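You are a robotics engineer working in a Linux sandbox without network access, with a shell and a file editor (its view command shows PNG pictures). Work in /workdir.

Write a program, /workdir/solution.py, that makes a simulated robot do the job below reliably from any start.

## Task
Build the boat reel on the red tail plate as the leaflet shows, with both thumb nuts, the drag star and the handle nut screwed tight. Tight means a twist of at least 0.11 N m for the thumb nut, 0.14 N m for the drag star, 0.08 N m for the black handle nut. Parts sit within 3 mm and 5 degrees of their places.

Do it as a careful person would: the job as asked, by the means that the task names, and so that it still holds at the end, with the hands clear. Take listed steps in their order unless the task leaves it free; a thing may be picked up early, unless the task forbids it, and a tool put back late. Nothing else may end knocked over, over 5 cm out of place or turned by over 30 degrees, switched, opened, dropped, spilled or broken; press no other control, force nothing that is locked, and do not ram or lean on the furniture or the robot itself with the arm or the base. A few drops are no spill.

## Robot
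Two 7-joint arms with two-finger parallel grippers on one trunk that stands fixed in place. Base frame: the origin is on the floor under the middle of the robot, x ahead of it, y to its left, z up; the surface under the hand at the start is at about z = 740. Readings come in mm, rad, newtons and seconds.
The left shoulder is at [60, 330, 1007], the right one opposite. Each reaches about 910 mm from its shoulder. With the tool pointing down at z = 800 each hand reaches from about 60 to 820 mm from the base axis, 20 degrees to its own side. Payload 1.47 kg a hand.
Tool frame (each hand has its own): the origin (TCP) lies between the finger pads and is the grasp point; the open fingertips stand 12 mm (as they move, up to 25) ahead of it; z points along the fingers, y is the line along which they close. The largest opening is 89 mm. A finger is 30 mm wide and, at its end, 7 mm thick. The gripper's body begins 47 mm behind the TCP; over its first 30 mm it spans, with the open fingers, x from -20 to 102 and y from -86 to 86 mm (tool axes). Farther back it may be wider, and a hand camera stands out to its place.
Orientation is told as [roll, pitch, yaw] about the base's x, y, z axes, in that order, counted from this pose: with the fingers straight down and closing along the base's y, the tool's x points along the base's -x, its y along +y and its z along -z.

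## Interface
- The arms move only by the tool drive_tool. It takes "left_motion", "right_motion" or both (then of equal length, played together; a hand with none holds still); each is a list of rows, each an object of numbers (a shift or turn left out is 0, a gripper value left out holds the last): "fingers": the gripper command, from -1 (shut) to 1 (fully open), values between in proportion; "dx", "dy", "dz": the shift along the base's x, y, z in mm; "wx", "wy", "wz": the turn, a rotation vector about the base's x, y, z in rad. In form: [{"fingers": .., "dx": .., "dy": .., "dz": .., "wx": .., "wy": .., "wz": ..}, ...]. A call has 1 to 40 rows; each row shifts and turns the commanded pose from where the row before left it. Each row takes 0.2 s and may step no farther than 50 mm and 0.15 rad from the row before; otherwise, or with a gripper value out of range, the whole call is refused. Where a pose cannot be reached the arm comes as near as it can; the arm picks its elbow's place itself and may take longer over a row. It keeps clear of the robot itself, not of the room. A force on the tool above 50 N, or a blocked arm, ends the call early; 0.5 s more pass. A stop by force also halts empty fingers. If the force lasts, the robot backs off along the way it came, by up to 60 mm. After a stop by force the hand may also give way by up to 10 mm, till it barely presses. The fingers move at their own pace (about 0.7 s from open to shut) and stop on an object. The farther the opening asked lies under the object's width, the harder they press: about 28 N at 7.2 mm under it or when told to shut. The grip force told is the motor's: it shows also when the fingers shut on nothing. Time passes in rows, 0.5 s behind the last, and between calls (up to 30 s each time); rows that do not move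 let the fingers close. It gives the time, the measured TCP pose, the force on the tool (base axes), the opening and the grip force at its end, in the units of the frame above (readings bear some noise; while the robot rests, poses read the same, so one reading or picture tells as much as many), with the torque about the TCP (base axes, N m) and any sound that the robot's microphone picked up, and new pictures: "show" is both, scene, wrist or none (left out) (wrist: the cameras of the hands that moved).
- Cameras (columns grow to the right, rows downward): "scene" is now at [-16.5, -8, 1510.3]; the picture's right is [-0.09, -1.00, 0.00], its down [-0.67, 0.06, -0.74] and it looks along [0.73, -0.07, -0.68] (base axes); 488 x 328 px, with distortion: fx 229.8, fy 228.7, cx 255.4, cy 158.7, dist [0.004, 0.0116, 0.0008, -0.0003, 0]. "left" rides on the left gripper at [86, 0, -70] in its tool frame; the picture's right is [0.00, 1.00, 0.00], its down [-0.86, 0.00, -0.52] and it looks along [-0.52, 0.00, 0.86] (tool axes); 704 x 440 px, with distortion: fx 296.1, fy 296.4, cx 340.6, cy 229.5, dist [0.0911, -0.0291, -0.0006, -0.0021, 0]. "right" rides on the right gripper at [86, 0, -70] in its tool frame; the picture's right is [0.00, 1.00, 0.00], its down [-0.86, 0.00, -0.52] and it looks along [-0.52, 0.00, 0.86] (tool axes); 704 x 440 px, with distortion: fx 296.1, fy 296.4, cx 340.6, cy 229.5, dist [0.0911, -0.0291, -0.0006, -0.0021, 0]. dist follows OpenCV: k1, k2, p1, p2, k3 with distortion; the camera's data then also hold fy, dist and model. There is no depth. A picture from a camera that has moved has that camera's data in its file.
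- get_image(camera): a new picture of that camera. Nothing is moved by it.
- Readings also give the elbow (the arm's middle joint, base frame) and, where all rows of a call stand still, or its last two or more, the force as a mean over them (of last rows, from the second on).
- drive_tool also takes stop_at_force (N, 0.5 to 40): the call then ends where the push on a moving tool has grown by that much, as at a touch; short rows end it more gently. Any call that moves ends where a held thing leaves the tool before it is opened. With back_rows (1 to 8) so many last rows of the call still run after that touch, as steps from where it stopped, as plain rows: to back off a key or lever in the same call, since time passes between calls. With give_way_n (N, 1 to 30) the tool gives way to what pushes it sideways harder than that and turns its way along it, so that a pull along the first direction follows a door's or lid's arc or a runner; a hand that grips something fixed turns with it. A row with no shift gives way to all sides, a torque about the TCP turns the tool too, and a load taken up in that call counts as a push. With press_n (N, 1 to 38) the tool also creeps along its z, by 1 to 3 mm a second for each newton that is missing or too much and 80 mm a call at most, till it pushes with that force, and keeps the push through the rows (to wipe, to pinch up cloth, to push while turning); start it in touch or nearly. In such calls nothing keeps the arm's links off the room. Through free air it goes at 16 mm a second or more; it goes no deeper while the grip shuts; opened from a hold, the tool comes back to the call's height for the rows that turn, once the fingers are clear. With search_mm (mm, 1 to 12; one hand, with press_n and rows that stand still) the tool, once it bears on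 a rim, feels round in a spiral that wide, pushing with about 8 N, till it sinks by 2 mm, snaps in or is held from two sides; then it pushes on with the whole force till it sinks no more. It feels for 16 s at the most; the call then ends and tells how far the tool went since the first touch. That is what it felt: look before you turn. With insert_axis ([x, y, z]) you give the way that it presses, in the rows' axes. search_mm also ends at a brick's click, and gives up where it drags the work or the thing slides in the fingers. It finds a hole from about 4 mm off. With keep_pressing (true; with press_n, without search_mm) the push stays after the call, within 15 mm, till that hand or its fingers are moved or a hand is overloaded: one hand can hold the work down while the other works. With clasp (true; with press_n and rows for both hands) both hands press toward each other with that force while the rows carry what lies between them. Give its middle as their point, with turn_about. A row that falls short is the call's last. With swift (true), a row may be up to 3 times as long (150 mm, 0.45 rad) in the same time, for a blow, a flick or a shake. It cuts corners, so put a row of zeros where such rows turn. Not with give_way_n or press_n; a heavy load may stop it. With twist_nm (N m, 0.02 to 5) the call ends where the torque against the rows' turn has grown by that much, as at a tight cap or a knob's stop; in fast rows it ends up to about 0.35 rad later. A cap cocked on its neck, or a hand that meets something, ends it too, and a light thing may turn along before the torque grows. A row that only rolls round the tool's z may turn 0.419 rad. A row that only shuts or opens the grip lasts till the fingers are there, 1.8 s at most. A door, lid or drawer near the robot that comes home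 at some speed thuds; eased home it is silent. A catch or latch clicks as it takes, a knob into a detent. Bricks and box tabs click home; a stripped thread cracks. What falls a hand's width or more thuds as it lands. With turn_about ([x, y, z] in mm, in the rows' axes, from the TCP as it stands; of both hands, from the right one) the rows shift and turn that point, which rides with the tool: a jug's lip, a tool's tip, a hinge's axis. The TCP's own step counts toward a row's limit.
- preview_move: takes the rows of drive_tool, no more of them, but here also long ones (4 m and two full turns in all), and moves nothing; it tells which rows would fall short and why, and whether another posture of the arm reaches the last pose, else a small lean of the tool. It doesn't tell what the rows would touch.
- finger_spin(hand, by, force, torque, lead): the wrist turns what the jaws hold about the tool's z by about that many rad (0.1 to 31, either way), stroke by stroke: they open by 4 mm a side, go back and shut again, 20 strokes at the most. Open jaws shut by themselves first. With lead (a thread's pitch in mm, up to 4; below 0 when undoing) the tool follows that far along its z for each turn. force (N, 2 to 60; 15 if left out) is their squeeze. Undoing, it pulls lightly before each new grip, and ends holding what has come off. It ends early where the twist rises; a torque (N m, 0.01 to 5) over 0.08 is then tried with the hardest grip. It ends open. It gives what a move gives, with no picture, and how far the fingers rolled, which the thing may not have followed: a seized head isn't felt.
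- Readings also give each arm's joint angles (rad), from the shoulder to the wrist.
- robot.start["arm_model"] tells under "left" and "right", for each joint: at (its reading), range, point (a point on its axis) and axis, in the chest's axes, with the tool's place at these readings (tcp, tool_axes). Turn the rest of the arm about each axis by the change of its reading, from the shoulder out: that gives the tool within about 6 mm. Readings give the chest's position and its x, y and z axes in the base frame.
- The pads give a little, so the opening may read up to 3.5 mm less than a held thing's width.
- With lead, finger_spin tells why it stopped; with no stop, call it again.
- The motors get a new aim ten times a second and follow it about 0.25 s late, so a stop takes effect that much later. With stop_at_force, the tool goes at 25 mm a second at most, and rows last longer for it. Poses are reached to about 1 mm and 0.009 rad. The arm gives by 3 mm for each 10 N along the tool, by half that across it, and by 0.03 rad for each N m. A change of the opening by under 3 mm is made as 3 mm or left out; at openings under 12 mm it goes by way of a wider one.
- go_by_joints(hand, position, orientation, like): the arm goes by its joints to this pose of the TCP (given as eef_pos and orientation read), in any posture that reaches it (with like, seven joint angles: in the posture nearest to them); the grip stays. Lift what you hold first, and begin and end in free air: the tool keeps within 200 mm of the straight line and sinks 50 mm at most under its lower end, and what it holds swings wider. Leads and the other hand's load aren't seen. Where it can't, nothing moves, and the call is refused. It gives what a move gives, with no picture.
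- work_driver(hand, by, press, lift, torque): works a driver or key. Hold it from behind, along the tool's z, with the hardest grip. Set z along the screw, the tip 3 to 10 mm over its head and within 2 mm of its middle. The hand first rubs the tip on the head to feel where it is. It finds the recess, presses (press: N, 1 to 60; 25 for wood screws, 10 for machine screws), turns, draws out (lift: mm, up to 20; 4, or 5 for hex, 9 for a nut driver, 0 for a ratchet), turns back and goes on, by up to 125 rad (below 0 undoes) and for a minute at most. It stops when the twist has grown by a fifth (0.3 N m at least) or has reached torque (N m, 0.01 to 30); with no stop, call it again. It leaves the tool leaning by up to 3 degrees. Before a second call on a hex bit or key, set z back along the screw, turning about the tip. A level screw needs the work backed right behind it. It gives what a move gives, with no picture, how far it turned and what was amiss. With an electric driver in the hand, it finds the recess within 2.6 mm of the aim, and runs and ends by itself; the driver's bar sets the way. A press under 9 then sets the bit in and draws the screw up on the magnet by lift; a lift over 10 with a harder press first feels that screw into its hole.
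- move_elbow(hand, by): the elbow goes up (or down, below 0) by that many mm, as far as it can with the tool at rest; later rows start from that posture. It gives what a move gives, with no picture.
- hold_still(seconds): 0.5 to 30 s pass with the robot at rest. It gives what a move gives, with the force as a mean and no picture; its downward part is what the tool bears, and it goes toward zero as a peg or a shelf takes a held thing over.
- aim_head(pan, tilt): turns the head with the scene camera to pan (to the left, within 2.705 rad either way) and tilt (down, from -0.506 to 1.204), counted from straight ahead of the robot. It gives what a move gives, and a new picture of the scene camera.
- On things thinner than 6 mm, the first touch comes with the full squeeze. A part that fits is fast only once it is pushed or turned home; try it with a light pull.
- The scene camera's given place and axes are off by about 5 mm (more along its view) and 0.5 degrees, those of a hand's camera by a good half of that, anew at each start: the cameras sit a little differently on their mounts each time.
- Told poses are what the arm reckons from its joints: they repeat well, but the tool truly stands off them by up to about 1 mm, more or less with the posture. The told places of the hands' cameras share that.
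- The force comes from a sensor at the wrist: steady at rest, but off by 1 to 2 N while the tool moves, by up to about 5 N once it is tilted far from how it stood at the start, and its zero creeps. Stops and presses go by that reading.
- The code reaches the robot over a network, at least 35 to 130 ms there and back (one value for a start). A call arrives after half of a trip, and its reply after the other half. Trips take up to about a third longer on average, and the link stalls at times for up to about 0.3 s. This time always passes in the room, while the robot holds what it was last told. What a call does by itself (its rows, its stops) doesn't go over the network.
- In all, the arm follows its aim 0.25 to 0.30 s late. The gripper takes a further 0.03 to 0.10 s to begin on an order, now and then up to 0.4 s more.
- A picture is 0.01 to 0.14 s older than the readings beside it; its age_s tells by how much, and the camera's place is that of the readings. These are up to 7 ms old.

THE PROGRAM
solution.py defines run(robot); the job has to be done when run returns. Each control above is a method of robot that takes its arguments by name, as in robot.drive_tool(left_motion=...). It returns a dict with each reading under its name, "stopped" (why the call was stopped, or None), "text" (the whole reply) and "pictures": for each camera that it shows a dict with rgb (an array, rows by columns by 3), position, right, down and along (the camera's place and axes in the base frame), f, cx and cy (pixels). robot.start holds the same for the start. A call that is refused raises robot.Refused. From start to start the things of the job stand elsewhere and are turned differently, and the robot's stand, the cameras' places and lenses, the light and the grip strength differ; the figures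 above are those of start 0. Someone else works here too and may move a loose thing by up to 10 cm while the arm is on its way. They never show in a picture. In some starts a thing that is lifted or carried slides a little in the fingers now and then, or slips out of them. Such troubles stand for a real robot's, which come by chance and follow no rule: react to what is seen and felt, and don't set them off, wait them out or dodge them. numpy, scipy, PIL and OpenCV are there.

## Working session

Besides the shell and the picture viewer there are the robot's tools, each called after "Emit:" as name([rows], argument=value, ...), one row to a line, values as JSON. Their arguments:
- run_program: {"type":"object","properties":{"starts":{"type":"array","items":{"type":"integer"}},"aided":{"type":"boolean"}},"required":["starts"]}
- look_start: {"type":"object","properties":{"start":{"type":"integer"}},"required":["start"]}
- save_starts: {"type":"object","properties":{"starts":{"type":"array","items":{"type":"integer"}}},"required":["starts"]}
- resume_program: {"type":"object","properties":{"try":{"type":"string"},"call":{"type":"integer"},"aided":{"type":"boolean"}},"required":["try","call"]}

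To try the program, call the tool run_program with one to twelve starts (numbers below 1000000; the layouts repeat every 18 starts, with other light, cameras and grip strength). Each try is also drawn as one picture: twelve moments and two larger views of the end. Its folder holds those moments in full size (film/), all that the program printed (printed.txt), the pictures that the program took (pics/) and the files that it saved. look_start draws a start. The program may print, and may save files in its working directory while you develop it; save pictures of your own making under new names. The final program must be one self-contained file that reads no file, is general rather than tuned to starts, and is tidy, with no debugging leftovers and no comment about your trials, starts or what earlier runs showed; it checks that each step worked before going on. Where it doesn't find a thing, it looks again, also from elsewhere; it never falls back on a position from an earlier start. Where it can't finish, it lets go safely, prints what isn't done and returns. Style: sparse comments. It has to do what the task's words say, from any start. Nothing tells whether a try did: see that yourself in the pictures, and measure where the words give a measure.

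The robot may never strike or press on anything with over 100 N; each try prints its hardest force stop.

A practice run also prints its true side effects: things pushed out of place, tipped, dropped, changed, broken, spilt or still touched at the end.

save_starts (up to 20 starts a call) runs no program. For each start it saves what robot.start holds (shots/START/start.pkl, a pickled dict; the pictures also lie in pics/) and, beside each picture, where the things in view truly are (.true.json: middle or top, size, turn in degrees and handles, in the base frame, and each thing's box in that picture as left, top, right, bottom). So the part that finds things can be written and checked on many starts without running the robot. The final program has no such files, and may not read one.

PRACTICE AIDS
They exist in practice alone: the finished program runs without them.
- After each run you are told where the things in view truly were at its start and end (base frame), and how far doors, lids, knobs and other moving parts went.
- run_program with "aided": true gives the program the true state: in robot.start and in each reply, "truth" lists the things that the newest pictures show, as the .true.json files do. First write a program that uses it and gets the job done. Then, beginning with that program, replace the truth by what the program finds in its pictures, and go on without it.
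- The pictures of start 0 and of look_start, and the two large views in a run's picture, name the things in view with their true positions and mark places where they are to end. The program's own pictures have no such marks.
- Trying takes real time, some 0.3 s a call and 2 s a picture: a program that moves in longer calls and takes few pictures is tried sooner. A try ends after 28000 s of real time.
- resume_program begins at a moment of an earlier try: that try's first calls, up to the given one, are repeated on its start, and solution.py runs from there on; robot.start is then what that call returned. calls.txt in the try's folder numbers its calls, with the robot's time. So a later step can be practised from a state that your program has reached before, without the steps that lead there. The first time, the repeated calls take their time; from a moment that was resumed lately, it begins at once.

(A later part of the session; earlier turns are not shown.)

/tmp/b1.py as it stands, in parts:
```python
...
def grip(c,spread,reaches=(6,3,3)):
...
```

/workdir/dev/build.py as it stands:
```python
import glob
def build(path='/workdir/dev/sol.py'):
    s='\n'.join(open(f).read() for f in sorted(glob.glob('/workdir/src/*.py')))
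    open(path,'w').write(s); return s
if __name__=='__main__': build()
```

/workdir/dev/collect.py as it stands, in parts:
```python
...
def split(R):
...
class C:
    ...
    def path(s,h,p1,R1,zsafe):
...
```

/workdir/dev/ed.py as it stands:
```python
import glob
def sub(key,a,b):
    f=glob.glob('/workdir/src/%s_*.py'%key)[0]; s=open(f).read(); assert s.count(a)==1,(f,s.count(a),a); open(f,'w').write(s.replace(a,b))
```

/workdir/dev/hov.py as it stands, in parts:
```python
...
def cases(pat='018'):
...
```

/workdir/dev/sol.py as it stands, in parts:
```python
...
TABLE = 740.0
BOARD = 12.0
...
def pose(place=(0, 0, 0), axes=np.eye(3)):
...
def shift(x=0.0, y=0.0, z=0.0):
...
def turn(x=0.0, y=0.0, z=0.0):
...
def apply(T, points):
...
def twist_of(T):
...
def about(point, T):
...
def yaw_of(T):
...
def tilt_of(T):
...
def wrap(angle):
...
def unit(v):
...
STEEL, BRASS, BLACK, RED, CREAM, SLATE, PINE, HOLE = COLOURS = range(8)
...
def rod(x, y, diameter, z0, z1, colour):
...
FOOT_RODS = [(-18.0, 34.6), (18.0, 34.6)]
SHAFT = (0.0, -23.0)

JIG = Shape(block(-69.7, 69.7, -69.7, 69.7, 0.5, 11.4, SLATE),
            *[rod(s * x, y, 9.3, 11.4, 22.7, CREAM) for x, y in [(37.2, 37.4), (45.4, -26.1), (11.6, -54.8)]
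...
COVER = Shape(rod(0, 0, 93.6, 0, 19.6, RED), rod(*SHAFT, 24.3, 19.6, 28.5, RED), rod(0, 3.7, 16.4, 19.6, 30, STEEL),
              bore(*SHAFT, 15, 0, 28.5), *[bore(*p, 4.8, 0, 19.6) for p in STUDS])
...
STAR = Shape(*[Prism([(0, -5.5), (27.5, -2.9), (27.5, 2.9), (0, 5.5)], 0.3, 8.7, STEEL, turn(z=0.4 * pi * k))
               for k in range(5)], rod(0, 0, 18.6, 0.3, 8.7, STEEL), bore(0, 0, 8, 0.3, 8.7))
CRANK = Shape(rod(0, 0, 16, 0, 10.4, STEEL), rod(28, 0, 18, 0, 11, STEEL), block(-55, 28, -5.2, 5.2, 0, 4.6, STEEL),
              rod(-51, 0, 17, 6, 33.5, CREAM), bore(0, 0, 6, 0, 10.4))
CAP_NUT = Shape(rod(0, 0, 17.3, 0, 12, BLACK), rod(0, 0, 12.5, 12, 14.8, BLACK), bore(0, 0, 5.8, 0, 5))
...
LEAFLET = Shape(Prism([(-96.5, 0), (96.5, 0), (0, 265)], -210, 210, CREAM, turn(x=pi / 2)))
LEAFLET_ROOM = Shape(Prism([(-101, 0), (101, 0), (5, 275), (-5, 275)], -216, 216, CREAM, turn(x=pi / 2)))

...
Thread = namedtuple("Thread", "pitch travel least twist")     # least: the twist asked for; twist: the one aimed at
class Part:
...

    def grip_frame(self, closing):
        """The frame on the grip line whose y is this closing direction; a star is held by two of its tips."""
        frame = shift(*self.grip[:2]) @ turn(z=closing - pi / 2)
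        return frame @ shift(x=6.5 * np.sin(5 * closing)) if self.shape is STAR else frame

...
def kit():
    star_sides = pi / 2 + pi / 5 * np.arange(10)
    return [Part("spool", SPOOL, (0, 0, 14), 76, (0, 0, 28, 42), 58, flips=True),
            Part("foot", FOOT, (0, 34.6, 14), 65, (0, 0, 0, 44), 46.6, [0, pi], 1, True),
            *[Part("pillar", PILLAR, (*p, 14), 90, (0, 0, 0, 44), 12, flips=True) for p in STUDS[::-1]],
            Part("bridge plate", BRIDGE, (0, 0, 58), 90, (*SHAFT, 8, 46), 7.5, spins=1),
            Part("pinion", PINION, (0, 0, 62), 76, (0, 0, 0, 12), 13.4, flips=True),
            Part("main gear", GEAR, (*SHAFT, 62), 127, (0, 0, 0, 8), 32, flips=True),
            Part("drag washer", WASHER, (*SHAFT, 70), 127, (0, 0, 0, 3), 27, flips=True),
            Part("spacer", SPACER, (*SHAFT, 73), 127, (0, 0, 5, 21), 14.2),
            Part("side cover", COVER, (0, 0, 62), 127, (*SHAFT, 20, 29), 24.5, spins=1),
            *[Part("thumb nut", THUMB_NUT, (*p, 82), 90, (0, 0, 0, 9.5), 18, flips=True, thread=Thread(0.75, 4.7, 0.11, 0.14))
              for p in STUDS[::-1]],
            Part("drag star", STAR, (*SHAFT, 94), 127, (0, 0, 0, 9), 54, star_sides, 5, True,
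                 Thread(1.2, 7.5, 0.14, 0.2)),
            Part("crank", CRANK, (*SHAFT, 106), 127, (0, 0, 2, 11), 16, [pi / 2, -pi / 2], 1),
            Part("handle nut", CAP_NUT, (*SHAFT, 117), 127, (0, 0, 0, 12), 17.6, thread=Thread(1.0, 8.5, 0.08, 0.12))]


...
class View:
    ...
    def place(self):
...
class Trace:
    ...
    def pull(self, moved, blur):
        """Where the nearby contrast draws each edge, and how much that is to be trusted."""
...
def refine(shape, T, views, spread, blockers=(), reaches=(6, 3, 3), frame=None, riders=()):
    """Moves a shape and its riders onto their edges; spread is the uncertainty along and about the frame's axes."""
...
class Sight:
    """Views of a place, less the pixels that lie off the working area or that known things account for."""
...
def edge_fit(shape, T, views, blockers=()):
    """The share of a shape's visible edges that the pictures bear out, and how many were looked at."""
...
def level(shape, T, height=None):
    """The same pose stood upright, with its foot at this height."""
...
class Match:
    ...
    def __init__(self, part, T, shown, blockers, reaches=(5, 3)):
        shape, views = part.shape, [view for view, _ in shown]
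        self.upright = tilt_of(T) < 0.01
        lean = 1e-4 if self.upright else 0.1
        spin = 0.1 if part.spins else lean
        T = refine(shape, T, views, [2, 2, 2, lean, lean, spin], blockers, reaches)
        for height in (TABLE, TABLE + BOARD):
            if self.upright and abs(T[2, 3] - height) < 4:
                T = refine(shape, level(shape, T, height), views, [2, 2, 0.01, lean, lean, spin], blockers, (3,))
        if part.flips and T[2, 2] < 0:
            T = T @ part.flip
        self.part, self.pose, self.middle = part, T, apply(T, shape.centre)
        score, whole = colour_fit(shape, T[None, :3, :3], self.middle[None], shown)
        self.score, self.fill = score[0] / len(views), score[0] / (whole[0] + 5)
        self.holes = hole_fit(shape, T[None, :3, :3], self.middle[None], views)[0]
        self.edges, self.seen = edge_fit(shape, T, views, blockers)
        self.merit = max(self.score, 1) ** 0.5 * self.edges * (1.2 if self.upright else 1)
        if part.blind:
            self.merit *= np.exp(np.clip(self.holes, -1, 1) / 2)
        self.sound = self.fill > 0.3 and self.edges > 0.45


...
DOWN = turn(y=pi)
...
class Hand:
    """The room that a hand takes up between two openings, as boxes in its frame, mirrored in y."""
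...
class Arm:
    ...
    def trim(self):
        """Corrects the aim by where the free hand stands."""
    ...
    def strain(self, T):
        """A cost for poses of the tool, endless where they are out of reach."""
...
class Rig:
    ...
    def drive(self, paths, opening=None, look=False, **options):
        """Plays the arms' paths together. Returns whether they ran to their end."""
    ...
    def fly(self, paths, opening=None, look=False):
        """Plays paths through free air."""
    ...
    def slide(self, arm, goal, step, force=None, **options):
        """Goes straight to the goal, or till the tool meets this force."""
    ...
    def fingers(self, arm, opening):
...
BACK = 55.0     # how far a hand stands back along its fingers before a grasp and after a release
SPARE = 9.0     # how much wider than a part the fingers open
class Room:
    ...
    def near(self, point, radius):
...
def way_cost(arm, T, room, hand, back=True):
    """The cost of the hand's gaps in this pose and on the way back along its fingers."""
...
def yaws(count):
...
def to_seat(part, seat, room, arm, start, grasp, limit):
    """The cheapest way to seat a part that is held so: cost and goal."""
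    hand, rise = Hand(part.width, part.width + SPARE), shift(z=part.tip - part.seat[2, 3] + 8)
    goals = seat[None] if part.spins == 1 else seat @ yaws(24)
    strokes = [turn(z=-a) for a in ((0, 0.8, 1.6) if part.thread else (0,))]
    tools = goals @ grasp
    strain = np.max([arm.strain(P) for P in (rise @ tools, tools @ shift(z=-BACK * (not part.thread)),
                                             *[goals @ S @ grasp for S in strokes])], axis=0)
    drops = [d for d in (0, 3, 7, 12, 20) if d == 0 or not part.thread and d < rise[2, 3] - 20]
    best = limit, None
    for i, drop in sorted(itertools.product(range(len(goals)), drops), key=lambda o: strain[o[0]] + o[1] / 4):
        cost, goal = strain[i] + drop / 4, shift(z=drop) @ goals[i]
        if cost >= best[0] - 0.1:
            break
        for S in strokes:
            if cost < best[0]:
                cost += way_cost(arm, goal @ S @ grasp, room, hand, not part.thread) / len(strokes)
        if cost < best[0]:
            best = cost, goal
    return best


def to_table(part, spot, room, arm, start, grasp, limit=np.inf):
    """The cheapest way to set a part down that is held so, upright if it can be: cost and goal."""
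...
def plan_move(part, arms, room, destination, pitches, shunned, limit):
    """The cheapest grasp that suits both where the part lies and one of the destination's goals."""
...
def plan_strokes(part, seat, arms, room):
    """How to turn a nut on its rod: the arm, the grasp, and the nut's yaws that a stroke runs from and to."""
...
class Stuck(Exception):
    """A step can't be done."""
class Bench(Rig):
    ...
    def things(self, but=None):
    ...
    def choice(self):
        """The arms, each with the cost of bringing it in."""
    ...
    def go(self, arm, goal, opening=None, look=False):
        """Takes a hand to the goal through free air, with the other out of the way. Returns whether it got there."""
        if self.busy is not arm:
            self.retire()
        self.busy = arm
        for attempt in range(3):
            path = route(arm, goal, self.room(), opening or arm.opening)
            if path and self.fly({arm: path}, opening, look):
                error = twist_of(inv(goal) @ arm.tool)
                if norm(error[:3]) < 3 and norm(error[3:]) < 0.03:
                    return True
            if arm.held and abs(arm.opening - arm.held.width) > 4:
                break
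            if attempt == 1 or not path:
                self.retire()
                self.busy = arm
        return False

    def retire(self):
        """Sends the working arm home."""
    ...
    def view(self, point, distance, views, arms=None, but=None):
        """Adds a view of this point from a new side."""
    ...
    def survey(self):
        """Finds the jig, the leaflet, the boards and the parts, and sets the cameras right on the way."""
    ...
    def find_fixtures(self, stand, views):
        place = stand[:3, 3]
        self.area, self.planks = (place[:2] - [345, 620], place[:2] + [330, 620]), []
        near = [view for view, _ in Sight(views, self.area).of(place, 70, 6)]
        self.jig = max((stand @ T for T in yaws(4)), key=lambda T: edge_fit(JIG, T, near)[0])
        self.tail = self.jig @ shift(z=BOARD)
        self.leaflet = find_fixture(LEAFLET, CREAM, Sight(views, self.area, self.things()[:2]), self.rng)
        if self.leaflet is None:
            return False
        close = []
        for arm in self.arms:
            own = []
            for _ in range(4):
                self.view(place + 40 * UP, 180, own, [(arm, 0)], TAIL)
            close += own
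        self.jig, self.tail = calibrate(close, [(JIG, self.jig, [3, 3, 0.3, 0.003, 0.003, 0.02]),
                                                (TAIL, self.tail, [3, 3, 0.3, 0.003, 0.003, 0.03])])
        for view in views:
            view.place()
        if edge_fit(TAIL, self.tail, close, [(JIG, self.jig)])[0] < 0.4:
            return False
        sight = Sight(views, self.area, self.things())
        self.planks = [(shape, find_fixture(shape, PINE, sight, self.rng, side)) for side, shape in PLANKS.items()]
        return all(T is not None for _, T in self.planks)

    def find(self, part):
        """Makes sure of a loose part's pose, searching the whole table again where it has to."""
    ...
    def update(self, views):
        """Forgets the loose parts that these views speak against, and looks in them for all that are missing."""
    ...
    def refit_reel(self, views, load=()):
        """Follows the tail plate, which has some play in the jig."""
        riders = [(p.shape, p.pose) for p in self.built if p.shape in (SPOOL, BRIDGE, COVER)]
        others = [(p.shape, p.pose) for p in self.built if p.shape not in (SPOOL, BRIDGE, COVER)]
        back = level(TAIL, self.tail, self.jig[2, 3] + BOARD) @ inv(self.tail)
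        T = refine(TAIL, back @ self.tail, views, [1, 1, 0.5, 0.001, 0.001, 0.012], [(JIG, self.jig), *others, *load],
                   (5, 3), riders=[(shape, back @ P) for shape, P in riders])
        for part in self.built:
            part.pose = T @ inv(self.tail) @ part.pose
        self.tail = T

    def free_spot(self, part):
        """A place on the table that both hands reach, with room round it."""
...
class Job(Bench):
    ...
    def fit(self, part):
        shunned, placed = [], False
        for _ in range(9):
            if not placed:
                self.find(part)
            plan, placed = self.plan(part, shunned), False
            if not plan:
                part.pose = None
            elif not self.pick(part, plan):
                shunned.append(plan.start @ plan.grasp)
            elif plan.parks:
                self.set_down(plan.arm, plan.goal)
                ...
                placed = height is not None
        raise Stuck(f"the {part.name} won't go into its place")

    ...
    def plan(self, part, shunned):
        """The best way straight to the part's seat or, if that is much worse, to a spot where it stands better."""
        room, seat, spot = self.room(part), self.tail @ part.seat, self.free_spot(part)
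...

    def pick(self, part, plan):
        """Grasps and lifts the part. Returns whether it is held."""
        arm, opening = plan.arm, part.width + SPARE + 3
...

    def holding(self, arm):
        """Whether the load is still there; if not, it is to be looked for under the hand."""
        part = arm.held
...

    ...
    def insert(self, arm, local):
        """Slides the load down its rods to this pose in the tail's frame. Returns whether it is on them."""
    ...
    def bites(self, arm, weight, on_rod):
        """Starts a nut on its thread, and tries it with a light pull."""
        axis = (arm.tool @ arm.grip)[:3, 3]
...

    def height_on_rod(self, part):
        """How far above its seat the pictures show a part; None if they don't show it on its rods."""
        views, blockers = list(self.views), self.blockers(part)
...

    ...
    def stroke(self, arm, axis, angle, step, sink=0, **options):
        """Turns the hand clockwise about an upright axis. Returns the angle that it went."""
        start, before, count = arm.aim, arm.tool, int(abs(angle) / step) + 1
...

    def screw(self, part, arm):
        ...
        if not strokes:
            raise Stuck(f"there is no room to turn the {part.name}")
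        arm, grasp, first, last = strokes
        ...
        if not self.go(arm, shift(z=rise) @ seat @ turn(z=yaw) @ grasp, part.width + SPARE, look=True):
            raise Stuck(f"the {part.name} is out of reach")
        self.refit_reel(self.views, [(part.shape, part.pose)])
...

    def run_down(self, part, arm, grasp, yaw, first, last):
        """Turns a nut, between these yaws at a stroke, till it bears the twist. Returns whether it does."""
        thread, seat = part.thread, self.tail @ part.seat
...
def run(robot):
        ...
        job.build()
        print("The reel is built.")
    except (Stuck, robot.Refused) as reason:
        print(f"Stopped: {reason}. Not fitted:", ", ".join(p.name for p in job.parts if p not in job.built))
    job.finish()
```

```bash
cd /workdir; cat /tmp/v5.py; cat /tmp/v4.py; cat /tmp/bt.py; cat dev/replay.py
```

```text
import sys; sys.path.insert(0,'/workdir/dev'); sys.path.insert(0,'/tmp')
from v4 import *
TR={}
for d in sorted(glob.glob('runs/018*')):
    s,V=get(d); t=truths(V,'leaf'); W=V[2:26]; d_=s['d']
    out=[]
    for seed in (0,1):
        T=find_fixture(LEAFLET,CREAM,Sight(W,d_['area'],[(JIG,d_['jig']),(TAIL,d_['tail'])]),np.random.default_rng(seed))
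        out.append('%s %.1f e%.2f'%(T[:2,3].round(1),np.degrees(yaw_of(T)),edge_fit(LEAFLET,T,W)[0]))
    print(d[-2:],*out,t and (t['centre'][:2],t['yaw']+90))
import sys; sys.path.insert(0,'/workdir/dev')
from data import *
import glob
def get(d):
    L=stream(d[5:],False)[:24]
    for _,r in L:
        for p in r['pictures'].values(): p['rgb']=cv2.imdecode(p['rgb'],1)
    cams,V=views_of(L)
    s=pickle.load(open(sorted(glob.glob(d+'/ck*.pkl'),key=lambda f:int(f.split('/ck')[1][:-4]))[0],'rb'))
    for a,t in zip(('left','right'),s['arms']): cams[a].fix=t['fix']; cams[a].white=t['white']
    for v in V: v.place()
    return s,V
if __name__=='__main__':
    s,V=get('runs/018_start22'); t=truths(V,'leaf'); T=shift(*t['centre'][:2],740)@turn(z=np.radians(t['yaw']+90))
    S=Shape(Prism([(-96.5, 0), (96.5, 0), (-20, 265)], -210, 210, CREAM, turn(x=pi / 2)))
    print([(i,v.eye.round()) for i,v in enumerate(V)][14:26])
    cv2.imwrite('v/a.png',grid([draw(V[i],[(S,T)]) for i in (20,21,22,25)],2))
import glob,re
for d in sorted(glob.glob('runs/018*')):
    L=open(d+'/log.txt').read().split('\n'); out=[]
    for i,l in enumerate(L):
        if l.startswith('# BITES'):
            j=max(k for k in range(i) if L[k].startswith('# stroke') and re.search(r'/1.60',L[k]))
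            Fz=lambda s:float(re.search(r'F\[\S+ \S+ (\S+)\]',s).group(1)); z=lambda s:float(re.search(r'[lr]\[\S+ \S+ (\S+)\|',s).group(1))
            w=float(l.split()[3][1:]); h=L[i+1].split()[-1] if 'INSERT' in L[i+1] else ''
            out.append('%s:%s%s pull%.1f dz%.1f %s'%(L[j-1].split()[2][:2],l.split()[2][0],l.split()[4][0],Fz(L[j+1])-w,z(L[j+1])-z(L[j-1]),h))
    print(d[-2:],' | '.join(out))
"""Replays a logged run through its own program and dumps the hover cases (first look before each insertion)."""
import sys,os,pickle,importlib.util
for k in ('OMP_NUM_THREADS','OPENBLAS_NUM_THREADS'): os.environ[k]='1'
sys.path.insert(0,'/workdir/dev')
import numpy as np, cv2
cv2.setNumThreads(1)
from rec import stream
class Replay:
    class Refused(Exception): pass
    def __init__(s,run): s.L=[r for _,r in stream(run,False)]; s.i=0; s.start=s.get(0)
    def get(s,i):
        r=dict(s.L[i]); r['pictures']={c:{**p,'rgb':cv2.imdecode(p['rgb'],1)} for c,p in r['pictures'].items()}; return r
    def __getattr__(s,name):
        def call(**kw):
            if s.L[s.i+1]['call'][1]!=name: raise s.Refused()
            s.i+=1
            if s.L[s.i]['call'][2]!=kw: print('diverged at',s.i); raise SystemExit
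            return s.get(s.i)
        return call
def module(run):
    spec=importlib.util.spec_from_file_location('used','/workdir/runs/%s/sol_used.py'%run); m=importlib.util.module_from_spec(spec); spec.loader.exec_module(m); return m
if __name__=='__main__':
  for run in sys.argv[1:]:
    m=module(run); R=Replay(run); cases=[]; fresh=[False]
    ins,ref=m.Job.insert,m.Job.refit_grip
    def insert(j,arm,local): fresh[0]=local; r=ins(j,arm,local); fresh[0]=False; return r
    def refit(j,arm,*a):
        if fresh[0] is not False:
            cases.append(dict(run=run,n=R.i,arm=arm.name,part=j.parts.index(arm.held),grip=arm.grip,tool=arm.tool,opening=arm.opening,fix=arm.camera.fix,white=arm.camera.white,
              pic=R.L[R.i]['pictures'][arm.name],tail=j.tail,jig=j.jig,local=fresh[0],built=[(j.parts.index(p),p.pose) for p in j.built],
              after=[{k:v for k,v in r.items() if k not in('pictures','text')} for r in R.L[R.i-3:R.i+6]])); fresh[0]=False
        return ref(j,arm,*a)
    m.Job.insert,m.Job.refit_grip=insert,refit
    try: m.run(R)
    except (SystemExit,IndexError): pass
    pickle.dump(cases,open('/workdir/runs/%s/hover.pkl'%run,'wb')); print(run,len(cases))
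```

```bash
cd /workdir; cat > /tmp/b2.py <<'EOF'
import sys; sys.path.insert(0,'/workdir/dev')
from hov import *
rows=[]
for c in cases():
    part=c['P']; T=c['tool']@c['grip']; closing=c['grip'][1,:3]; V=[c['view']]
    frame=T@shift(*part.grip[:2],np.mean(part.grip[2:]))@turn(z=np.arctan2(-closing[0],closing[1]))
    P=refine(part.shape,T,V,[.5,.3,.05,1e-4,1e-4,.003 if part.spins else 1e-4],(),(6,3,3),frame); e0,n=edge_fit(part.shape,P,V)
    best=(0,None)
    for slid,tipped in itertools.product((-2,0,3,6),(0,-.12,.12)):
        st=frame@shift(z=-slid)@turn(y=tipped)@inv(frame)@T
        Q=refine(part.shape,st,V,[1.5,.3,.7,.004,.06,.02 if part.spins else 1e-4],(),(6,3,3),frame)
        best=max(best,(edge_fit(part.shape,Q,V)[0],Q),key=lambda o:o[0])
    d=twist_of(inv(frame)@best[1]@inv(T)@frame)
    rows.append((best[0]-e0,'%-8s %s e0 %.2f n%3.0f best %.2f dx %.1f dz %.1f tip %.0f | true dz %.1f tilt %.0f'%(part.name[:8],c['run'][-2:],e0,n,best[0],d[0],d[2],d[4]*57,c['off'][2],c['tilt'])))
rows.sort(key=lambda r:-r[0])
for r in rows[:28]: print('%.2f'%r[0],r[1])
print(np.percentile([r[0] for r in rows],[10,25,50,75,90]))
print([r[1] for r in rows if float(r[1].split()[-1])>3 and float(r[1].split()[-1])<170])
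EOF
time python3 /tmp/b2.py
```

```text
0.34 pillar   25 e0 0.36 n 28 best 0.69 dx 1.2 dz 1.9 tip -1 | true dz -0.3 tilt 6
0.17 side cov 22 e0 0.66 n172 best 0.84 dx 0.4 dz -2.0 tip -1 | true dz 0.0 tilt 1
0.17 thumb nu 25 e0 0.65 n 31 best 0.83 dx 0.7 dz -3.0 tip 0 | true dz -2.0 tilt 1
0.16 pinion   35 e0 0.24 n 28 best 0.41 dx 0.4 dz -5.8 tip 7 | true dz 0.2 tilt 5
0.16 drag sta 26 e0 0.57 n142 best 0.73 dx 2.3 dz -3.2 tip 2 | true dz -0.5 tilt 2
0.12 thumb nu 21 e0 0.74 n 28 best 0.86 dx 2.7 dz -5.6 tip -1 | true dz -1.1 tilt 0
0.12 pinion   18 e0 0.30 n 26 best 0.42 dx 0.6 dz -2.8 tip -9 | true dz 0.8 tilt 0
0.11 bridge p 26 e0 0.70 n119 best 0.81 dx 1.6 dz -0.2 tip 3 | true dz -1.4 tilt 0
0.11 main gea 25 e0 0.58 n 67 best 0.69 dx -1.4 dz 2.3 tip -4 | true dz -0.5 tilt 0
0.10 pinion   25 e0 0.22 n 27 best 0.33 dx -1.4 dz -3.2 tip 8 | true dz -1.4 tilt 6
0.09 handle n 22 e0 0.56 n 35 best 0.65 dx -0.4 dz -0.4 tip -12 | true dz 2.1 tilt 14
0.09 drag was 27 e0 0.69 n 59 best 0.78 dx 3.0 dz -5.5 tip -5 | true dz 0.0 tilt 0
0.09 foot     18 e0 0.63 n154 best 0.72 dx 0.4 dz -1.7 tip -0 | true dz -0.8 tilt 178
0.09 drag sta 27 e0 0.61 n153 best 0.70 dx 2.3 dz -2.8 tip -3 | true dz -0.1 tilt 1
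0.08 bridge p 20 e0 0.73 n117 best 0.81 dx 2.0 dz -0.3 tip 2 | true dz -0.1 tilt 0
0.08 crank    27 e0 0.62 n126 best 0.70 dx -0.1 dz 1.0 tip -2 | true dz -0.1 tilt 1
0.08 bridge p 23 e0 0.71 n116 best 0.79 dx 1.8 dz -0.2 tip 3 | true dz -1.5 tilt 0
0.08 pillar   20 e0 0.75 n 26 best 0.83 dx 2.0 dz -2.8 tip 0 | true dz 0.1 tilt 0
0.08 crank    22 e0 0.68 n127 best 0.76 dx 0.6 dz -0.9 tip -2 | true dz 0.2 tilt 1
0.08 crank    18 e0 0.73 n124 best 0.81 dx -0.6 dz 1.6 tip -2 | true dz 0.4 tilt 1
0.08 bridge p 21 e0 0.71 n127 best 0.79 dx -0.5 dz -2.1 tip -1 | true dz -1.2 tilt 0
0.08 drag was 23 e0 0.72 n 58 best 0.80 dx 3.5 dz -5.4 tip -5 | true dz -0.0 tilt 0
0.08 drag sta 25 e0 0.60 n149 best 0.68 dx 1.4 dz -3.0 tip -2 | true dz -0.6 tilt 1
0.08 thumb nu 27 e0 0.77 n 32 best 0.85 dx 1.1 dz -3.0 tip -1 | true dz -0.3 tilt 0
0.08 thumb nu 26 e0 0.72 n 31 best 0.80 dx 2.2 dz -2.9 tip -1 | true dz -0.1 tilt 0
0.08 spool    22 e0 0.73 n149 best 0.81 dx 1.7 dz -1.5 tip 0 | true dz -0.2 tilt 0
0.08 drag sta 32 e0 0.72 n151 best 0.79 dx 2.4 dz -2.8 tip -2 | true dz -0.6 tilt 1
0.07 pinion   26 e0 0.28 n 26 best 0.35 dx -0.4 dz -0.1 tip 7 | true dz 0.1 tilt 0
[0.  0.  0.  0.1 0.1]
['pillar   25 e0 0.36 n 28 best 0.69 dx 1.2 dz 1.9 tip -1 | true dz -0.3 tilt 6', 'pinion   35 e0 0.24 n 28 best 0.41 dx 0.4 dz -5.8 tip 7 | true dz 0.2 tilt 5', 'pinion   25 e0 0.22 n 27 best 0.33 dx -1.4 dz -3.2 tip 8 | true dz -1.4 tilt 6', 'handle n 22 e0 0.56 n 35 best 0.65 dx -0.4 dz -0.4 tip -12 | true dz 2.1 tilt 14', 'pinion   22 e0 0.52 n 27 best 0.53 dx 0.4 dz 0.0 tip -6 | true dz 1.7 tilt 4']
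real	0m16.904s
user	0m17.254s
sys	0m0.220s
```

```bash
cd /workdir; python3 /tmp/tr2.py 018 | cut -c1-400; python3 /tmp/bt.py | cut -c1-300; grep -h STROKES runs/018*/log.txt | awk 'NR%1==0' | cut -c1-90 | tail -24
```

```text
018_start18 760:-88(t2 z821.7 wz-0.8 w88) 772:-90(t3 z903.9 wz0.0 w18)
018_start20 618:-92(t3 z803.8 wz0.3 w89)
018_start21 523:-89(t2 z804.0 wz-0.3 w89) 567:-91(t2 z903.1 wz-2.6 w18)
018_start22 637:-90(t3 z809.8 wz0.0 w89)
018_start23 549:-89(t2 z820.5 wz-1.1 w89) 565:-91(t3 z906.7 wz0.0 w18)
018_start25
018_start26
018_start27 707:-90(t2 z813.2 wz-0.4 w89)
018_start32 512:-90(t3 z801.6 wz0.6 w89) 568:-92(t3 z897.9 wz-3.9 w18)
018_start35 542:-91(t3 z818.1 wz0.0 w89) 554:-89(t2 z904.4 wz0.0 w18 STOP) 601:-75(t2 z898.7 wz3.9 w27) 612:-78(t2 z897.6 wz0.0 w27)
18 th:TT pull-5.3 dz0.5 h4.9 | th:TT pull-5.0 dz0.9 h5.6 | dr:TT pull-3.2 dz0.1 h6.8 | ha:TF pull-1.9 dz0.0 h7.4
20 th:TT pull-5.4 dz0.4 h5.1 | th:FF pull-0.3 dz3.1  | th:FF pull-0.1 dz3.1  | th:FF pull-0.2 dz2.7  | th:TT pull-5.2 dz0.9 h4.8 | dr:TT pull-1.5 dz0.5 h6.7 | ha:TF pull-6.4 dz0.3 h8.0
21 th:TT pull-4.7 dz0.4 h4.8 | th:TT pull0.0 dz3.3 h8.1 | dr:TT pull-0.5 dz0.1 h6.4 | ha:TT pull-3.3 dz0.3 h6.9
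22 th:TT pull-0.2 dz0.0 h4.8 | th:TF pull-5.7 dz0.7 h6.2 | dr:TT pull-7.3 dz1.0 h7.5 | ha:TT pull-6.8 dz0.2 h6.6
23 th:TT pull-4.5 dz0.7 h4.2 | th:FF pull0.8 dz3.5  | th:FF pull-0.1 dz2.9  | th:TT pull-4.7 dz0.0 h3.6 | dr:TT pull-3.7 dz0.3 h7.7 | ha:TT pull-6.7 dz0.3 h7.3
25 th:TT pull-3.3 dz0.7 h5.7 | th:FF pull0.4 dz3.3  | th:TT pull0.3 dz3.0 h7.2 | dr:TT pull-4.7 dz1.1 h8.5
26 th:TT pull0.4 dz3.2 h7.4 | th:TT pull-5.0 dz1.0 h5.1 | dr:TT pull0.1 dz3.2 h9.3
27 th:TT pull-2.1 dz0.6 h6.1 | th:TT pull-4.0 dz0.1 h5.1 | dr:TT pull1.0 dz0.1 h6.9 | ha:FF pull-0.6 dz0.0  | ha:TT pull-4.7 dz0.3 h7.4
32 th:TT pull-3.0 dz0.2 h5.0 | th:TF pull-6.5 dz1.2 h6.2 | dr:TT pull-1.4 dz0.1 h6.3 | ha:TF pull-7.0 dz0.4 h8.3
35 th:TT pull-5.2 dz0.9 h4.7 | th:TT pull0.1 dz2.9 h7.3 | dr:TT pull-5.5 dz0.6 h7.7 | ha:TT pull-6.7 dz0.2 h7.6
# STROKES ('left', '225 deg', '[640 -23 866 ln0 sp612 ro1.7]')
# STROKES ('right', '225 deg', '[639 -23 895 ln0 sp595 ro1.7]')
# STROKES ('right', '120 deg', '[629 -48 862 ln0 sp568 ro1.1]')
# STROKES ('right', '120 deg', '[549 -49 861 ln0 sp498 ro-0.0]')
# STROKES ('right', '225 deg', '[589 -73 869 ln0 sp523 ro1.7]')
# STROKES ('right', '225 deg', '[589 -73 896 ln0 sp530 ro1.8]')
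# STROKES ('right', '120 deg', '[678 -95 861 ln0 sp594 ro1.2]')
# STROKES ('right', '120 deg', '[598 -99 861 ln0 sp520 ro0.1]')
# STROKES ('right', '225 deg', '[640 -121 868 ln0 sp551 ro1.6]')
# STROKES ('left', '120 deg', '[630 101 861 ln0 sp548 ro1.9]')
# STROKES ('left', '120 deg', '[548 99 861 ln0 sp475 ro1.0]')
# STROKES ('right', '225 deg', '[589 78 868 ln0 sp602 ro1.7]')
# STROKES ('right', '105 deg', '[728 -49 862 ln8 sp639 ro1.1]')
# STROKES ('right', '120 deg', '[649 -50 860 ln0 sp585 ro0.1]')
# STROKES ('right', '225 deg', '[691 -72 867 ln0 sp615 ro1.7]')
# STROKES ('right', '225 deg', '[689 -73 896 ln0 sp619 ro1.7]')
# STROKES ('right', '120 deg', '[630 -48 860 ln0 sp568 ro1.1]')
# STROKES ('right', '120 deg', '[550 -51 860 ln0 sp498 ro-0.0]')
# STROKES ('right', '225 deg', '[590 -73 868 ln0 sp525 ro1.6]')
# STROKES ('right', '225 deg', '[590 -73 895 ln0 sp531 ro1.6]')
# STROKES ('right', '120 deg', '[628 -47 861 ln0 sp568 ro1.1]')
# STROKES ('right', '120 deg', '[549 -50 861 ln0 sp498 ro-0.0]')
# STROKES ('right', '225 deg', '[589 -73 868 ln0 sp524 ro1.7]')
# STROKES ('left', '225 deg', '[589 -73 896 ln0 sp604 ro1.7]')
```

```bash
cd /workdir; cat > /tmp/e1.py <<'EOF'
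import sys; sys.path.insert(0,'/workdir/dev')
from ed import sub
import re
# ---- models
sub('b','''    def grip_frame(self, closing):''','''    def fills(self, opening):
        """Whether fingers that shut to this opening hold the part; a star is narrower across three of its tips."""
        return -(8 if self.shape is STAR else 4) < opening - self.width < 4

    def grip_frame(self, closing):''')
sub('b','Thread(0.75, 4.7, 0.11, 0.14))','Thread(0.75, 4.7, 0.11, 0.155))')
sub('b','-216, 216','-220, 220')
sub('b','SHAFT = (0.0, -23.0)\n','SHAFT = (0.0, -23.0)\nKNOB = (-51.0, 0.0)\n')
sub('b','rod(-51, 0, 17, 6, 33.5, CREAM)','rod(*KNOB, 17, 6, 33.5, CREAM)')
# ---- finding
sub('d','''        self.upright = tilt_of(T) < 0.01
        lean = 1e-4 if self.upright else 0.1
        spin = 0.1 if part.spins else lean
        T = refine(shape, T, views, [2, 2, 2, lean, lean, spin], blockers, reaches)
        for height in (TABLE, TABLE + BOARD):
            if self.upright and abs(T[2, 3] - height) < 4:
                T = refine(shape, level(shape, T, height), views, [2, 2, 0.01, lean, lean, spin], blockers, (3,))
        if part.flips and T[2, 2] < 0:
            T = T @ part.flip
''','''        lean, spin = 1e-4 if tilt_of(T) < 0.01 else 0.1, 0.1 if part.spins else 1e-4
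        T = refine(shape, T, views, [2, 2, 2, lean, lean, max(lean, spin)], blockers, reaches)
        if part.flips and T[2, 2] < 0:
            T = T @ part.flip
        self.upright = tilt_of(T) < 0.095
        for height in (TABLE, TABLE + BOARD):
            if self.upright and abs(level(shape, T)[2, 3] - height) < 4:
                T = refine(shape, level(shape, T, height), views, [2, 2, 0.01, 1e-4, 1e-4, spin], blockers, (3, 3))
''')
# ---- plans
sub('f','(0, 3, 7, 12, 20) if','(0, 3, 7, 12, 20, 28, 35) if')
# ---- bench
sub('g','''            if arm.held and abs(arm.opening - arm.held.width) > 4:''','''            if arm.held and not arm.held.fills(arm.opening):''')
sub('g','''        sight = Sight(views, self.area, self.things())
        self.planks''','''        spread = [5, 5, 0.1, 1e-4, 1e-4, 0.05]
        self.leaflet = max((refine(LEAFLET, self.leaflet @ shift(y=y), views, spread, self.things()[:2], (6, 3))
                            for y in (-10, 0, 10)), key=lambda T: edge_fit(LEAFLET, T, views, self.things()[:2])[0])
        sight = Sight(views, self.area, self.things())
        self.planks''')
sub('g','[1, 1, 0.5, 0.001, 0.001, 0.012]','[0.6, 0.6, 0.05, 1e-4, 1e-4, 0.004]')
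EOF
python3 /tmp/e1.py
cat > src/h_job.py <<'EOF'

# ---------------------------------------------------------------- the job

FIRST_TURN = 1.6


class Job(Bench):
    def build(self):
        if not self.planks:
            self.survey()
        for part in self.parts[len(self.built):]:
            self.fit(part)
        self.square_crank()

    def fit(self, part):
        """Puts a part in its place, however often it has to be found and taken anew."""
        shunned, on_rod, parked = [], False, 0
        for _ in range(14):
            if not on_rod:
                self.find(part)
            plan, on_rod = self.plan(part, shunned, parked), False
            if not plan:
                part.pose = None
            elif not self.pick(part, plan):
                shunned.append(plan.start @ plan.grasp)
            elif plan.parks:
                parked += 1
                self.set_down(plan.arm, plan.goal)
            elif not self.insert(plan.arm, inv(self.tail) @ plan.goal):
                self.put_aside(plan.arm)
            elif part.thread:
                self.let_go_of_nut(plan.arm)
                if self.screw(part, part.thread.travel):
                    return self.built.append(part)
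                part.pose = None
            else:
                self.release(plan.arm)
                height = self.height_on_rod(part)
                if height is not None and abs(height) < 2:
                    return self.built.append(part)
                on_rod = height is not None
        raise Stuck(f"the {part.name} won't go into its place")

    # ------------------------------------------------------------ picking and placing

    def plan(self, part, shunned, parked):
        """The best way straight to the part's seat or, if that is much worse, to a spot where it stands better."""
        room, seat, spot = self.room(part), self.tail @ part.seat, self.free_spot(part)
        steepest = 25 if part.thread else 60
        direct = plan_move(part, self.choice(), room, partial(to_seat, part, seat, room.near(seat[:3, 3], 330)),
                           np.radians(np.arange(-steepest, steepest + 1, 5)), shunned, 25)
        if direct and (direct.cost < 9 + 4 * parked or tilt_of(part.pose) < 0.1 and norm(part.pose[:3, 3] - spot) < 80):
            return direct
        staged = plan_move(part, self.choice(), room, partial(to_table, part, spot, room.near(spot, 330)),
                           np.radians(np.arange(-180, 180, 6)), shunned, direct.cost - 7 if direct else 35)
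        if staged:
            staged.parks = True
        return staged or direct

    def pick(self, part, plan):
        """Grasps and lifts the part. Returns whether it is held."""
        arm, opening = plan.arm, part.width + SPARE + 3
        if not self.go(arm, plan.start @ plan.grasp @ shift(z=-BACK), opening, look=True):
            return False
        blockers = self.blockers(part)
        start = refine(part.shape, plan.start, self.views, [1, 1, 0.1, 1e-4, 1e-4, 0.01 if part.spins else 1e-4],
                       blockers, (4, 3))
        share, count = edge_fit(part.shape, start, self.views, blockers)
        if share < 0.35 and count > 15:
            return False
        goal = start @ plan.grasp
        if self.slide(arm, goal @ shift(z=-22), 5, 5):
            arm.trim()
            self.slide(arm, goal, 2.5, 4)
        error = (inv(arm.tool) @ goal)[:3, 3]
        if norm(error) < 3:
            self.fingers(arm, 0)
            if abs(arm.opening - part.width) < 3.5:
                arm.held, arm.grip, part.pose = part, shift(error[0], 0, error[2]) @ inv(plan.grasp), None
                self.slide(arm, shift(z=35) @ arm.aim, 5)
                return self.holding(arm)
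            self.fingers(arm, max(opening, arm.opening + 6))
        self.slide(arm, goal @ shift(z=-BACK), 10)
        return False

    def holding(self, arm):
        """Whether the load is still there; if not, it is to be looked for under the hand."""
        part = arm.held
        if part and not part.fills(arm.opening):
            T = arm.tool @ arm.grip
            part.pose, arm.held = shift(z=TABLE + 15 - apply(T, part.shape.centre)[2]) @ T, None
            self.slide(arm, shift(z=30) @ arm.aim, 10)
        return arm.held is not None

    def release(self, arm):
        part, arm.held = arm.held, None
        part.pose = arm.tool @ arm.grip
        self.fingers(arm, part.width + SPARE)
        self.slide(arm, arm.aim @ shift(z=-BACK), 7, look=True)

    def set_down(self, arm, goal):
        if self.go(arm, shift(z=25) @ goal @ inv(arm.grip), look=True):
            self.refit_grip(arm)
            self.slide(arm, shift(z=25) @ goal @ inv(arm.grip), 5)
            self.slide(arm, shift(z=-1) @ goal @ inv(arm.grip), 2, 3)
            if self.holding(arm):
                self.release(arm)
        elif self.holding(arm):
            self.slide(arm, shift(z=TABLE - arm.aim[2, 3]) @ arm.aim, 4, 3)
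            self.release(arm)

    def put_aside(self, arm):
        if self.holding(arm):
            part, spot = arm.held, self.free_spot(arm.held)
            goal = to_table(part, spot, self.room(), arm, arm.tool @ arm.grip, inv(arm.grip))[1]
            self.set_down(arm, shift(*spot) if goal is None else goal)

    def refit_grip(self, arm, trust=0.25):
        """Sees how the load sits in the fingers; that it slid or tipped there must fit better by trust."""
        part, T = arm.held, arm.tool @ arm.grip
        closing, spin = arm.grip[1, :3], 0.003 if part.spins else 1e-4
        frame = T @ shift(*part.grip[:2], np.mean(part.grip[2:])) @ turn(z=np.arctan2(-closing[0], closing[1]))
        best = refine(part.shape, T, self.views, [0.6, 0.3, 0.05, 1e-4, 1e-4, spin], frame=frame)
        bar = edge_fit(part.shape, best, self.views)[0] + trust
        for slid, tipped in itertools.product((0, 3, 6), (0, -0.12, 0.12)) if bar < 0.85 else ():
            start = frame @ shift(z=-slid) @ turn(y=tipped) @ inv(frame) @ T
            P = refine(part.shape, start, self.views, [1.5, 0.3, 0.7, 0.004, 0.06, 5 * spin], frame=frame)
            bar, best = max((bar, best), (edge_fit(part.shape, P, self.views)[0], P), key=lambda option: option[0])
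        arm.grip = inv(arm.tool) @ best

    # ------------------------------------------------------------ seating

    def insert(self, arm, local):
        """Slides the load down its rods to this pose in the tail's frame, feeling round wherever it sticks."""
        part = arm.held
        tip, end = part.tip - local[2, 3], part.thread.travel if part.thread else 0

        def tool(height, nudge, yaw=0):
            return shift(*nudge, height) @ self.tail @ local @ about((*part.grip[:2], 0), turn(z=yaw)) @ inv(arm.grip)

        if not self.go(arm, tool(tip + 8, (0, 0)), look=True):
            return False
        height, lowest, misses = tip + 4, tip, 0
        while misses < 20 and self.holding(arm):
            on_rod = lowest < tip
            if not on_rod and misses in (0, 10):
                self.refit_grip(arm, 0.05 if misses else 0.25)
                self.refit_reel(self.views, [(part.shape, arm.tool @ arm.grip)])
                middle, k = np.zeros(2), 0
            nudge = middle + (0.55 if on_rod else 0.9) * np.sqrt(k) * np.array([np.cos(2.4 * k), np.sin(2.4 * k)])
            yaw = 0.022 * (0, 1, -1, 0, 2, -2)[misses % 6] * (part.shape is COVER)
            self.slide(arm, tool(height, nudge, yaw), 3)
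            if not on_rod:
                arm.trim()
                self.slide(arm, tool(height - 1, nudge, yaw), 3)
                free = arm.force
            self.slide(arm, tool(end - 2.5, nudge, yaw), 1.2, min(4 + misses, 8) if on_rod else 3.5)
            height = (inv(self.tail @ local) @ arm.tool @ arm.grip)[2, 3]
            if height > tip + 2.5:
                arm.grip, height = inv(arm.tool) @ shift(z=tip - height) @ arm.tool @ arm.grip, tip
            may_drop = misses > 7 and height < tip - 8 and part.spins != 1
            if height < end + (2.8 if part.thread else 3.5) or may_drop:
                if not part.thread or self.bites(arm, free, height < tip - 6):
                    return self.holding(arm)
            elif height < lowest - 2.5:
                lowest, middle, misses, k = height, nudge, 0, 0
            if not self.holding(arm):
                break
            height, misses, k = height + (2.5 if lowest < tip else 4), misses + 1, k + 1
            self.slide(arm, tool(height, nudge, yaw), 2, look=misses == 10)
            push = (arm.force - free)[:2]
            if lowest < tip and norm(push) > 1.5:
                middle, k = nudge + unit(push) * min(0.35 * norm(push), 1.1), 0
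        if arm.held:
            self.slide(arm, shift(z=tip + 15 - height) @ arm.aim, 4)
        return False

    def caught(self, arm, free):
        """Whether a rod holds the load against a light push to either side."""
        rest, pushes = shift(z=0.3 * (arm.force - free)[2]) @ arm.aim, []
        for side in (-1, 1):
            self.slide(arm, shift(0, 2.5 * side, 0.7) @ rest, 1.3)
            pushes.append(side * (free - arm.force)[1])
        self.slide(arm, rest, 1.3)
        self.pushes = pushes
        return min(pushes) > 1.2

    def bites(self, arm, free, on_rod):
        """Starts a nut on its thread, and tries it with a light pull."""
        on_rod = on_rod or self.caught(arm, free)
        axis = (arm.tool @ arm.grip)[:3, 3]
        self.stroke(arm, axis, FIRST_TURN, 0.13, 1)
        if on_rod:
            return True
        self.slide(arm, shift(z=2 + 0.3 * (arm.force - free)[2]) @ arm.aim, 1)
        if arm.force[2] < free[2] - 1.2:
            return self.slide(arm, shift(z=-2) @ arm.aim, 1)
        self.stroke(arm, axis, -FIRST_TURN, 0.13)
        return False

    def height_on_rod(self, part):
        """How far above its seat the pictures show a part; None if they don't show it on its rods."""
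        views, blockers = list(self.views), self.blockers(part)
        seat = self.tail @ part.seat
        seat = seat @ turn(z=yaw_of(inv(seat) @ part.pose) * (part.spins != 1))
        for _ in range(3):
            options = []
            for height in np.arange(0, max((inv(seat) @ part.pose)[2, 3], 0) + 4, 3):
                T = refine(part.shape, shift(z=height) @ seat, views, [0.4, 0.4, 1, 0.01, 0.01, 0.01], blockers, (3,))
                options.append((edge_fit(part.shape, T, views, blockers)[0] + 0.1 * (height == 0), T))
            share, T = max(options, key=lambda option: option[0])
            height = (inv(seat) @ T)[2, 3]
            if share > 0.55 and (abs(height) < 2 or len(views) > 2):
                part.pose = shift(z=height * (abs(height) >= 2)) @ seat
                return height
            self.view(apply(seat, part.shape.centre), 150, views, but=part)
        part.pose = None
        self.update(views)
        return None

    # ------------------------------------------------------------ screwing

    def stroke(self, arm, axis, angle, step, sink=0, **options):
        """Turns the hand clockwise about an upright axis. Returns the angle that it went."""
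        start, before, count = arm.aim, arm.tool, int(abs(angle) / step) + 1
        path = [shift(z=-sink * u) @ about(axis, turn(z=-angle * u)) @ start for u in np.arange(1, count + 1) / count]
        self.drive({arm: path + path[-1:]}, swift=step > 0.14, **options)
        return angle / 2 + wrap(yaw_of(before @ inv(arm.tool)) - angle / 2)

    def let_go_of_nut(self, arm):
        part, arm.held = arm.held, None
        seat = self.tail @ part.seat
        part.pose = shift(z=part.thread.travel) @ seat @ turn(z=yaw_of(inv(seat) @ arm.tool @ arm.grip))
        self.fingers(arm, part.width + SPARE)
        self.slide(arm, shift(z=part.rise) @ arm.aim, 6)

    def screw(self, part, height):
        """Takes a nut that stands this high on its thread and screws it home. Returns whether it is tight."""
        seat = self.tail @ part.seat
        strokes = plan_strokes(part, seat, self.choice(), self.room(part).near(seat[:3, 3], 330))
        if not strokes:
            raise Stuck(f"there is no room to turn the {part.name}")
        arm, grasp, first, last = strokes
        yaw = first - (first - yaw_of(inv(seat) @ part.pose)) % part.pace
        if not self.go(arm, shift(z=part.rise) @ seat @ turn(z=yaw) @ grasp, part.width + SPARE, look=True):
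            raise Stuck(f"the {part.name} is out of reach")
        self.refit_reel(self.views, [(part.shape, part.pose)])
        tight = self.run_down(part, height, arm, grasp, yaw, first, last)
        self.slide(arm, shift(z=part.rise + 10) @ arm.aim, 6)
        return tight

    def run_down(self, part, height, arm, grasp, yaw, first, last):
        """Turns a nut, between these yaws at a stroke, till it bears the twist. Returns whether it does."""
        thread, seat = part.thread, self.tail @ part.seat
        lead = thread.pitch / (2 * pi)
        left, twist, slipped, stopped = height / lead - FIRST_TURN, thread.least + 0.01, 0, False

        def nut(yaw, left):
            return shift(z=max(left, 0) * lead) @ seat @ turn(z=yaw)

        self.slide(arm, nut(yaw, left) @ grasp, 2, 4)
        while left > -16 * pi:
            free = arm.force
            self.fingers(arm, 0)
            if not part.fills(arm.opening):
                self.fingers(arm, part.width + SPARE)
                break
            seat[:2, 3] += np.clip(0.08 * (arm.force - free)[:2], -0.5, 0.5)
            angle, slow = yaw - last, stopped or left - (yaw - last) < 0.8 * pi
            angle = self.stroke(arm, seat[:3, 3], angle, 0.05 if slow else 0.28, np.clip(left, 0, angle) * lead,
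                                twist_nm=twist if slow else 0.07)
            stopped, bound = bool(self.stopped), arm.force
            left, yaw = left - angle, yaw - angle
            self.fingers(arm, part.width + SPARE)
            seat[:2, 3] += np.clip(0.05 * (bound - arm.force)[:2], -0.5, 0.5)
            firm, final = stopped and slow and angle < 0.35, twist == thread.twist
            if firm and (final or slipped > 3):
                part.pose = self.tail @ part.seat @ turn(z=yaw)
                return True
            # Where the pads slip before the final twist, the nut only has to show again that it bears the least.
            slipped += angle * final
            twist = thread.twist if (firm or final) and slipped <= 3 else thread.least + 0.01
            back = (first - yaw) // part.pace * part.pace * (not stopped or yaw - last < 0.9)
            arm.trim()
            self.fly({arm: [nut(yaw + u * back, left) @ grasp for u in np.linspace(0, 1, int(back / 0.36) + 2)]})
            yaw += back
        return False

    # ------------------------------------------------------------ ending

    def crank_yaw(self, crank):
        """How far the pictures show the crank turned from its place."""
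        views = []
        for _ in range(2):
            self.view(apply(crank.pose, CRANK.centre), 160, views, but=crank)
        self.refit_reel(views)
        seat, blockers = self.tail @ crank.seat, self.blockers(crank)
        fits = [refine(CRANK, seat @ T, views, [0.4, 0.4, 0.5, 0.01, 0.03, 0.06], blockers, (5, 3), seat) for T in yaws(60)]
        yaw = yaw_of(inv(seat) @ max(fits, key=lambda T: edge_fit(CRANK, T, views, blockers)[0]))
        crank.pose = seat @ turn(z=yaw)
        return yaw

    def square_crank(self):
        """Where the handle nut has taken the crank along, turns it back by its knob and tightens the nut again."""
        crank, nut = self.parts[-2:]
        for _ in range(6):
            yaw = self.crank_yaw(crank)
            if abs(yaw) < 0.05:
                return
            seat, room = self.tail @ crank.seat, self.room(crank)
            aim = yaw - np.clip(yaw, -0.4, 0.4)
            tools = [seat @ turn(z=aim) @ shift(*KNOB, 45) @ T @ DOWN for T in yaws(2)]
            _, arm, T = min(((extra + arm.strain(T) + way_cost(arm, T, room, Hand(17, 70)), arm, T)
                             for arm, extra in self.choice() for T in tools), key=lambda option: option[0])
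            if self.go(arm, T @ shift(z=-35), 70) and self.slide(arm, T, 3, 4):
                self.fingers(arm, 17)
                self.fingers(arm, 40)
                crank.pose = seat @ turn(z=aim)
            self.slide(arm, shift(z=35) @ arm.aim, 7)
            if not self.screw(nut, 0):
                break
        raise Stuck("the crank won't stay square under a tight handle nut")

    def finish(self):
        for arm in self.arms:
            self.put_aside(arm)
        self.retire()


def run(robot):
    job = Job(robot)
    try:
        job.build()
        print("The reel is built.")
    except (Stuck, robot.Refused) as reason:
        print(f"Stopped: {reason}. Not fitted:", ", ".join(p.name for p in job.parts if p not in job.built) or "none")
    job.finish()
EOF
python3 - <<'EOF'
import sys; sys.path.insert(0,'/workdir/dev')
from ed import sub
sub('b','''        self.grip = grip            # x''','''        self.rise = tip - seat[2] + 8       # a height over its seat from which it is clear of that tip
        self.grip = grip            # x''')
sub('f','shift(z=part.tip - part.seat[2, 3] + 8)','shift(z=part.rise)')
EOF
python3 dev/build.py; python3 -m pyflakes dev/sol.py; cat /tmp/dry.py | head -70
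```

```text
# dry run of screw() on a kinematic fake robot
import sys; sys.path.insert(0,'/workdir/dev')
from scene import *
import sol
class Kin:
    start=Fake.start; Refused=ValueError
    def __init__(s): s.T={}; s.w={'left':89,'right':89}; s.turned=0; s.t=0; s.n=0
    def reply(s,stopped=None,show='none'):
        r=dict(s.start); r['stopped']=stopped; r['pictures']={h:s.start['pictures'][h] for h in s.moved} if show=='wrist' else {}
        for h,T in s.T.items():
            a=next(a for a in s.job.arms if a.name==h)
            r[h+'_eef_pos']=T[:3,3]; r[h+'_orientation']=Rotation.from_matrix((T@DOWN)[:3,:3]).as_euler('xyz'); r[h+'_gripper_width']=s.w[h]; r[h+'_joint angles']=[0,0,0,0,0,1,a.side*a.posture(T)[1]]
        return r
    def drive_tool(s,show,**k):
        s.moved=[h for h in s.T if h+'_motion' in k]; s.n+=1; s.t+=0.6
        for h in s.moved:
            assert 1<=len(k[h+'_motion'])<=40
            for row in k[h+'_motion']:
                d=np.array([row[c] for c in('dx','dy','dz')]); w=np.array([row[c] for c in('wx','wy','wz')]); m=3 if k.get('swift') else 1; s.t+=0.2
                assert norm(d)<=50*m and norm(w)<=0.15*m,(d,w,k.keys())
                if 'fingers' in row: s.w[h]=max(44.4*(row['fingers']+1),s.width); s.t+=0.5
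                T=s.T[h]; s.T[h]=pose(T[:3,3]+d,(turn(*w)@T)[:3,:3])
                if 'twist_nm' in k:
                    s.turned-=w[2]
                    if (s.turned-s.seat)*s.k>k['twist_nm']: s.turned+=w[2]; return s.reply('twist',show)
        return s.reply(None,show)
    def go_by_joints(s,hand,**k): s.T[hand]=next(a for a in s.job.arms if a.name==hand).home; return s.reply()
for run in ('007_start1','007_start9'):
    j=job_of(run); K=j.robot=Kin(); K.job=j; K.T={a.name:a.home for a in j.arms}
    j.refit_reel=lambda *a:None; j.refit_grip=lambda *a:None; j.find=lambda p:None; j.height_on_rod=lambda p:(setattr(p,'pose',j.tail@p.seat),0)[1]
    sol.refine=lambda s,T,*a,**k:T; sol.edge_fit=lambda *a:(1,99)
    if '9' in run: j.parts[3].pose=shift(719,38,740); j.parts[-1].pose=shift(578,-330,740)
    sd=j.set_down
    def set_down(arm,goal):
        p=arm.held; sd(arm,goal); p.pose=level(p.shape,goal,TABLE) if tilt_of(goal)<0.6 else goal
    j.set_down=set_down
    b=j.bites; j.bites=lambda a,w,o:b(a,w,True)
    for p in j.parts:
        K.width=p.width; t=K.t; c=time.time(); n=K.n
        if p.thread: K.turned=1.6; K.seat=2*pi*p.thread.travel/p.thread.pitch; K.k=0.08 if 'thumb' in p.name else 0.6
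        j.fit(p); print(p.name,'robot %.0f s, %d calls, cpu %.0f'%(K.t-t,K.n-n,time.time()-c), '%.3f'%((K.turned-K.seat)*K.k) if p.thread else '')
    j.finish()
python3.13: No module named pyflakes
```

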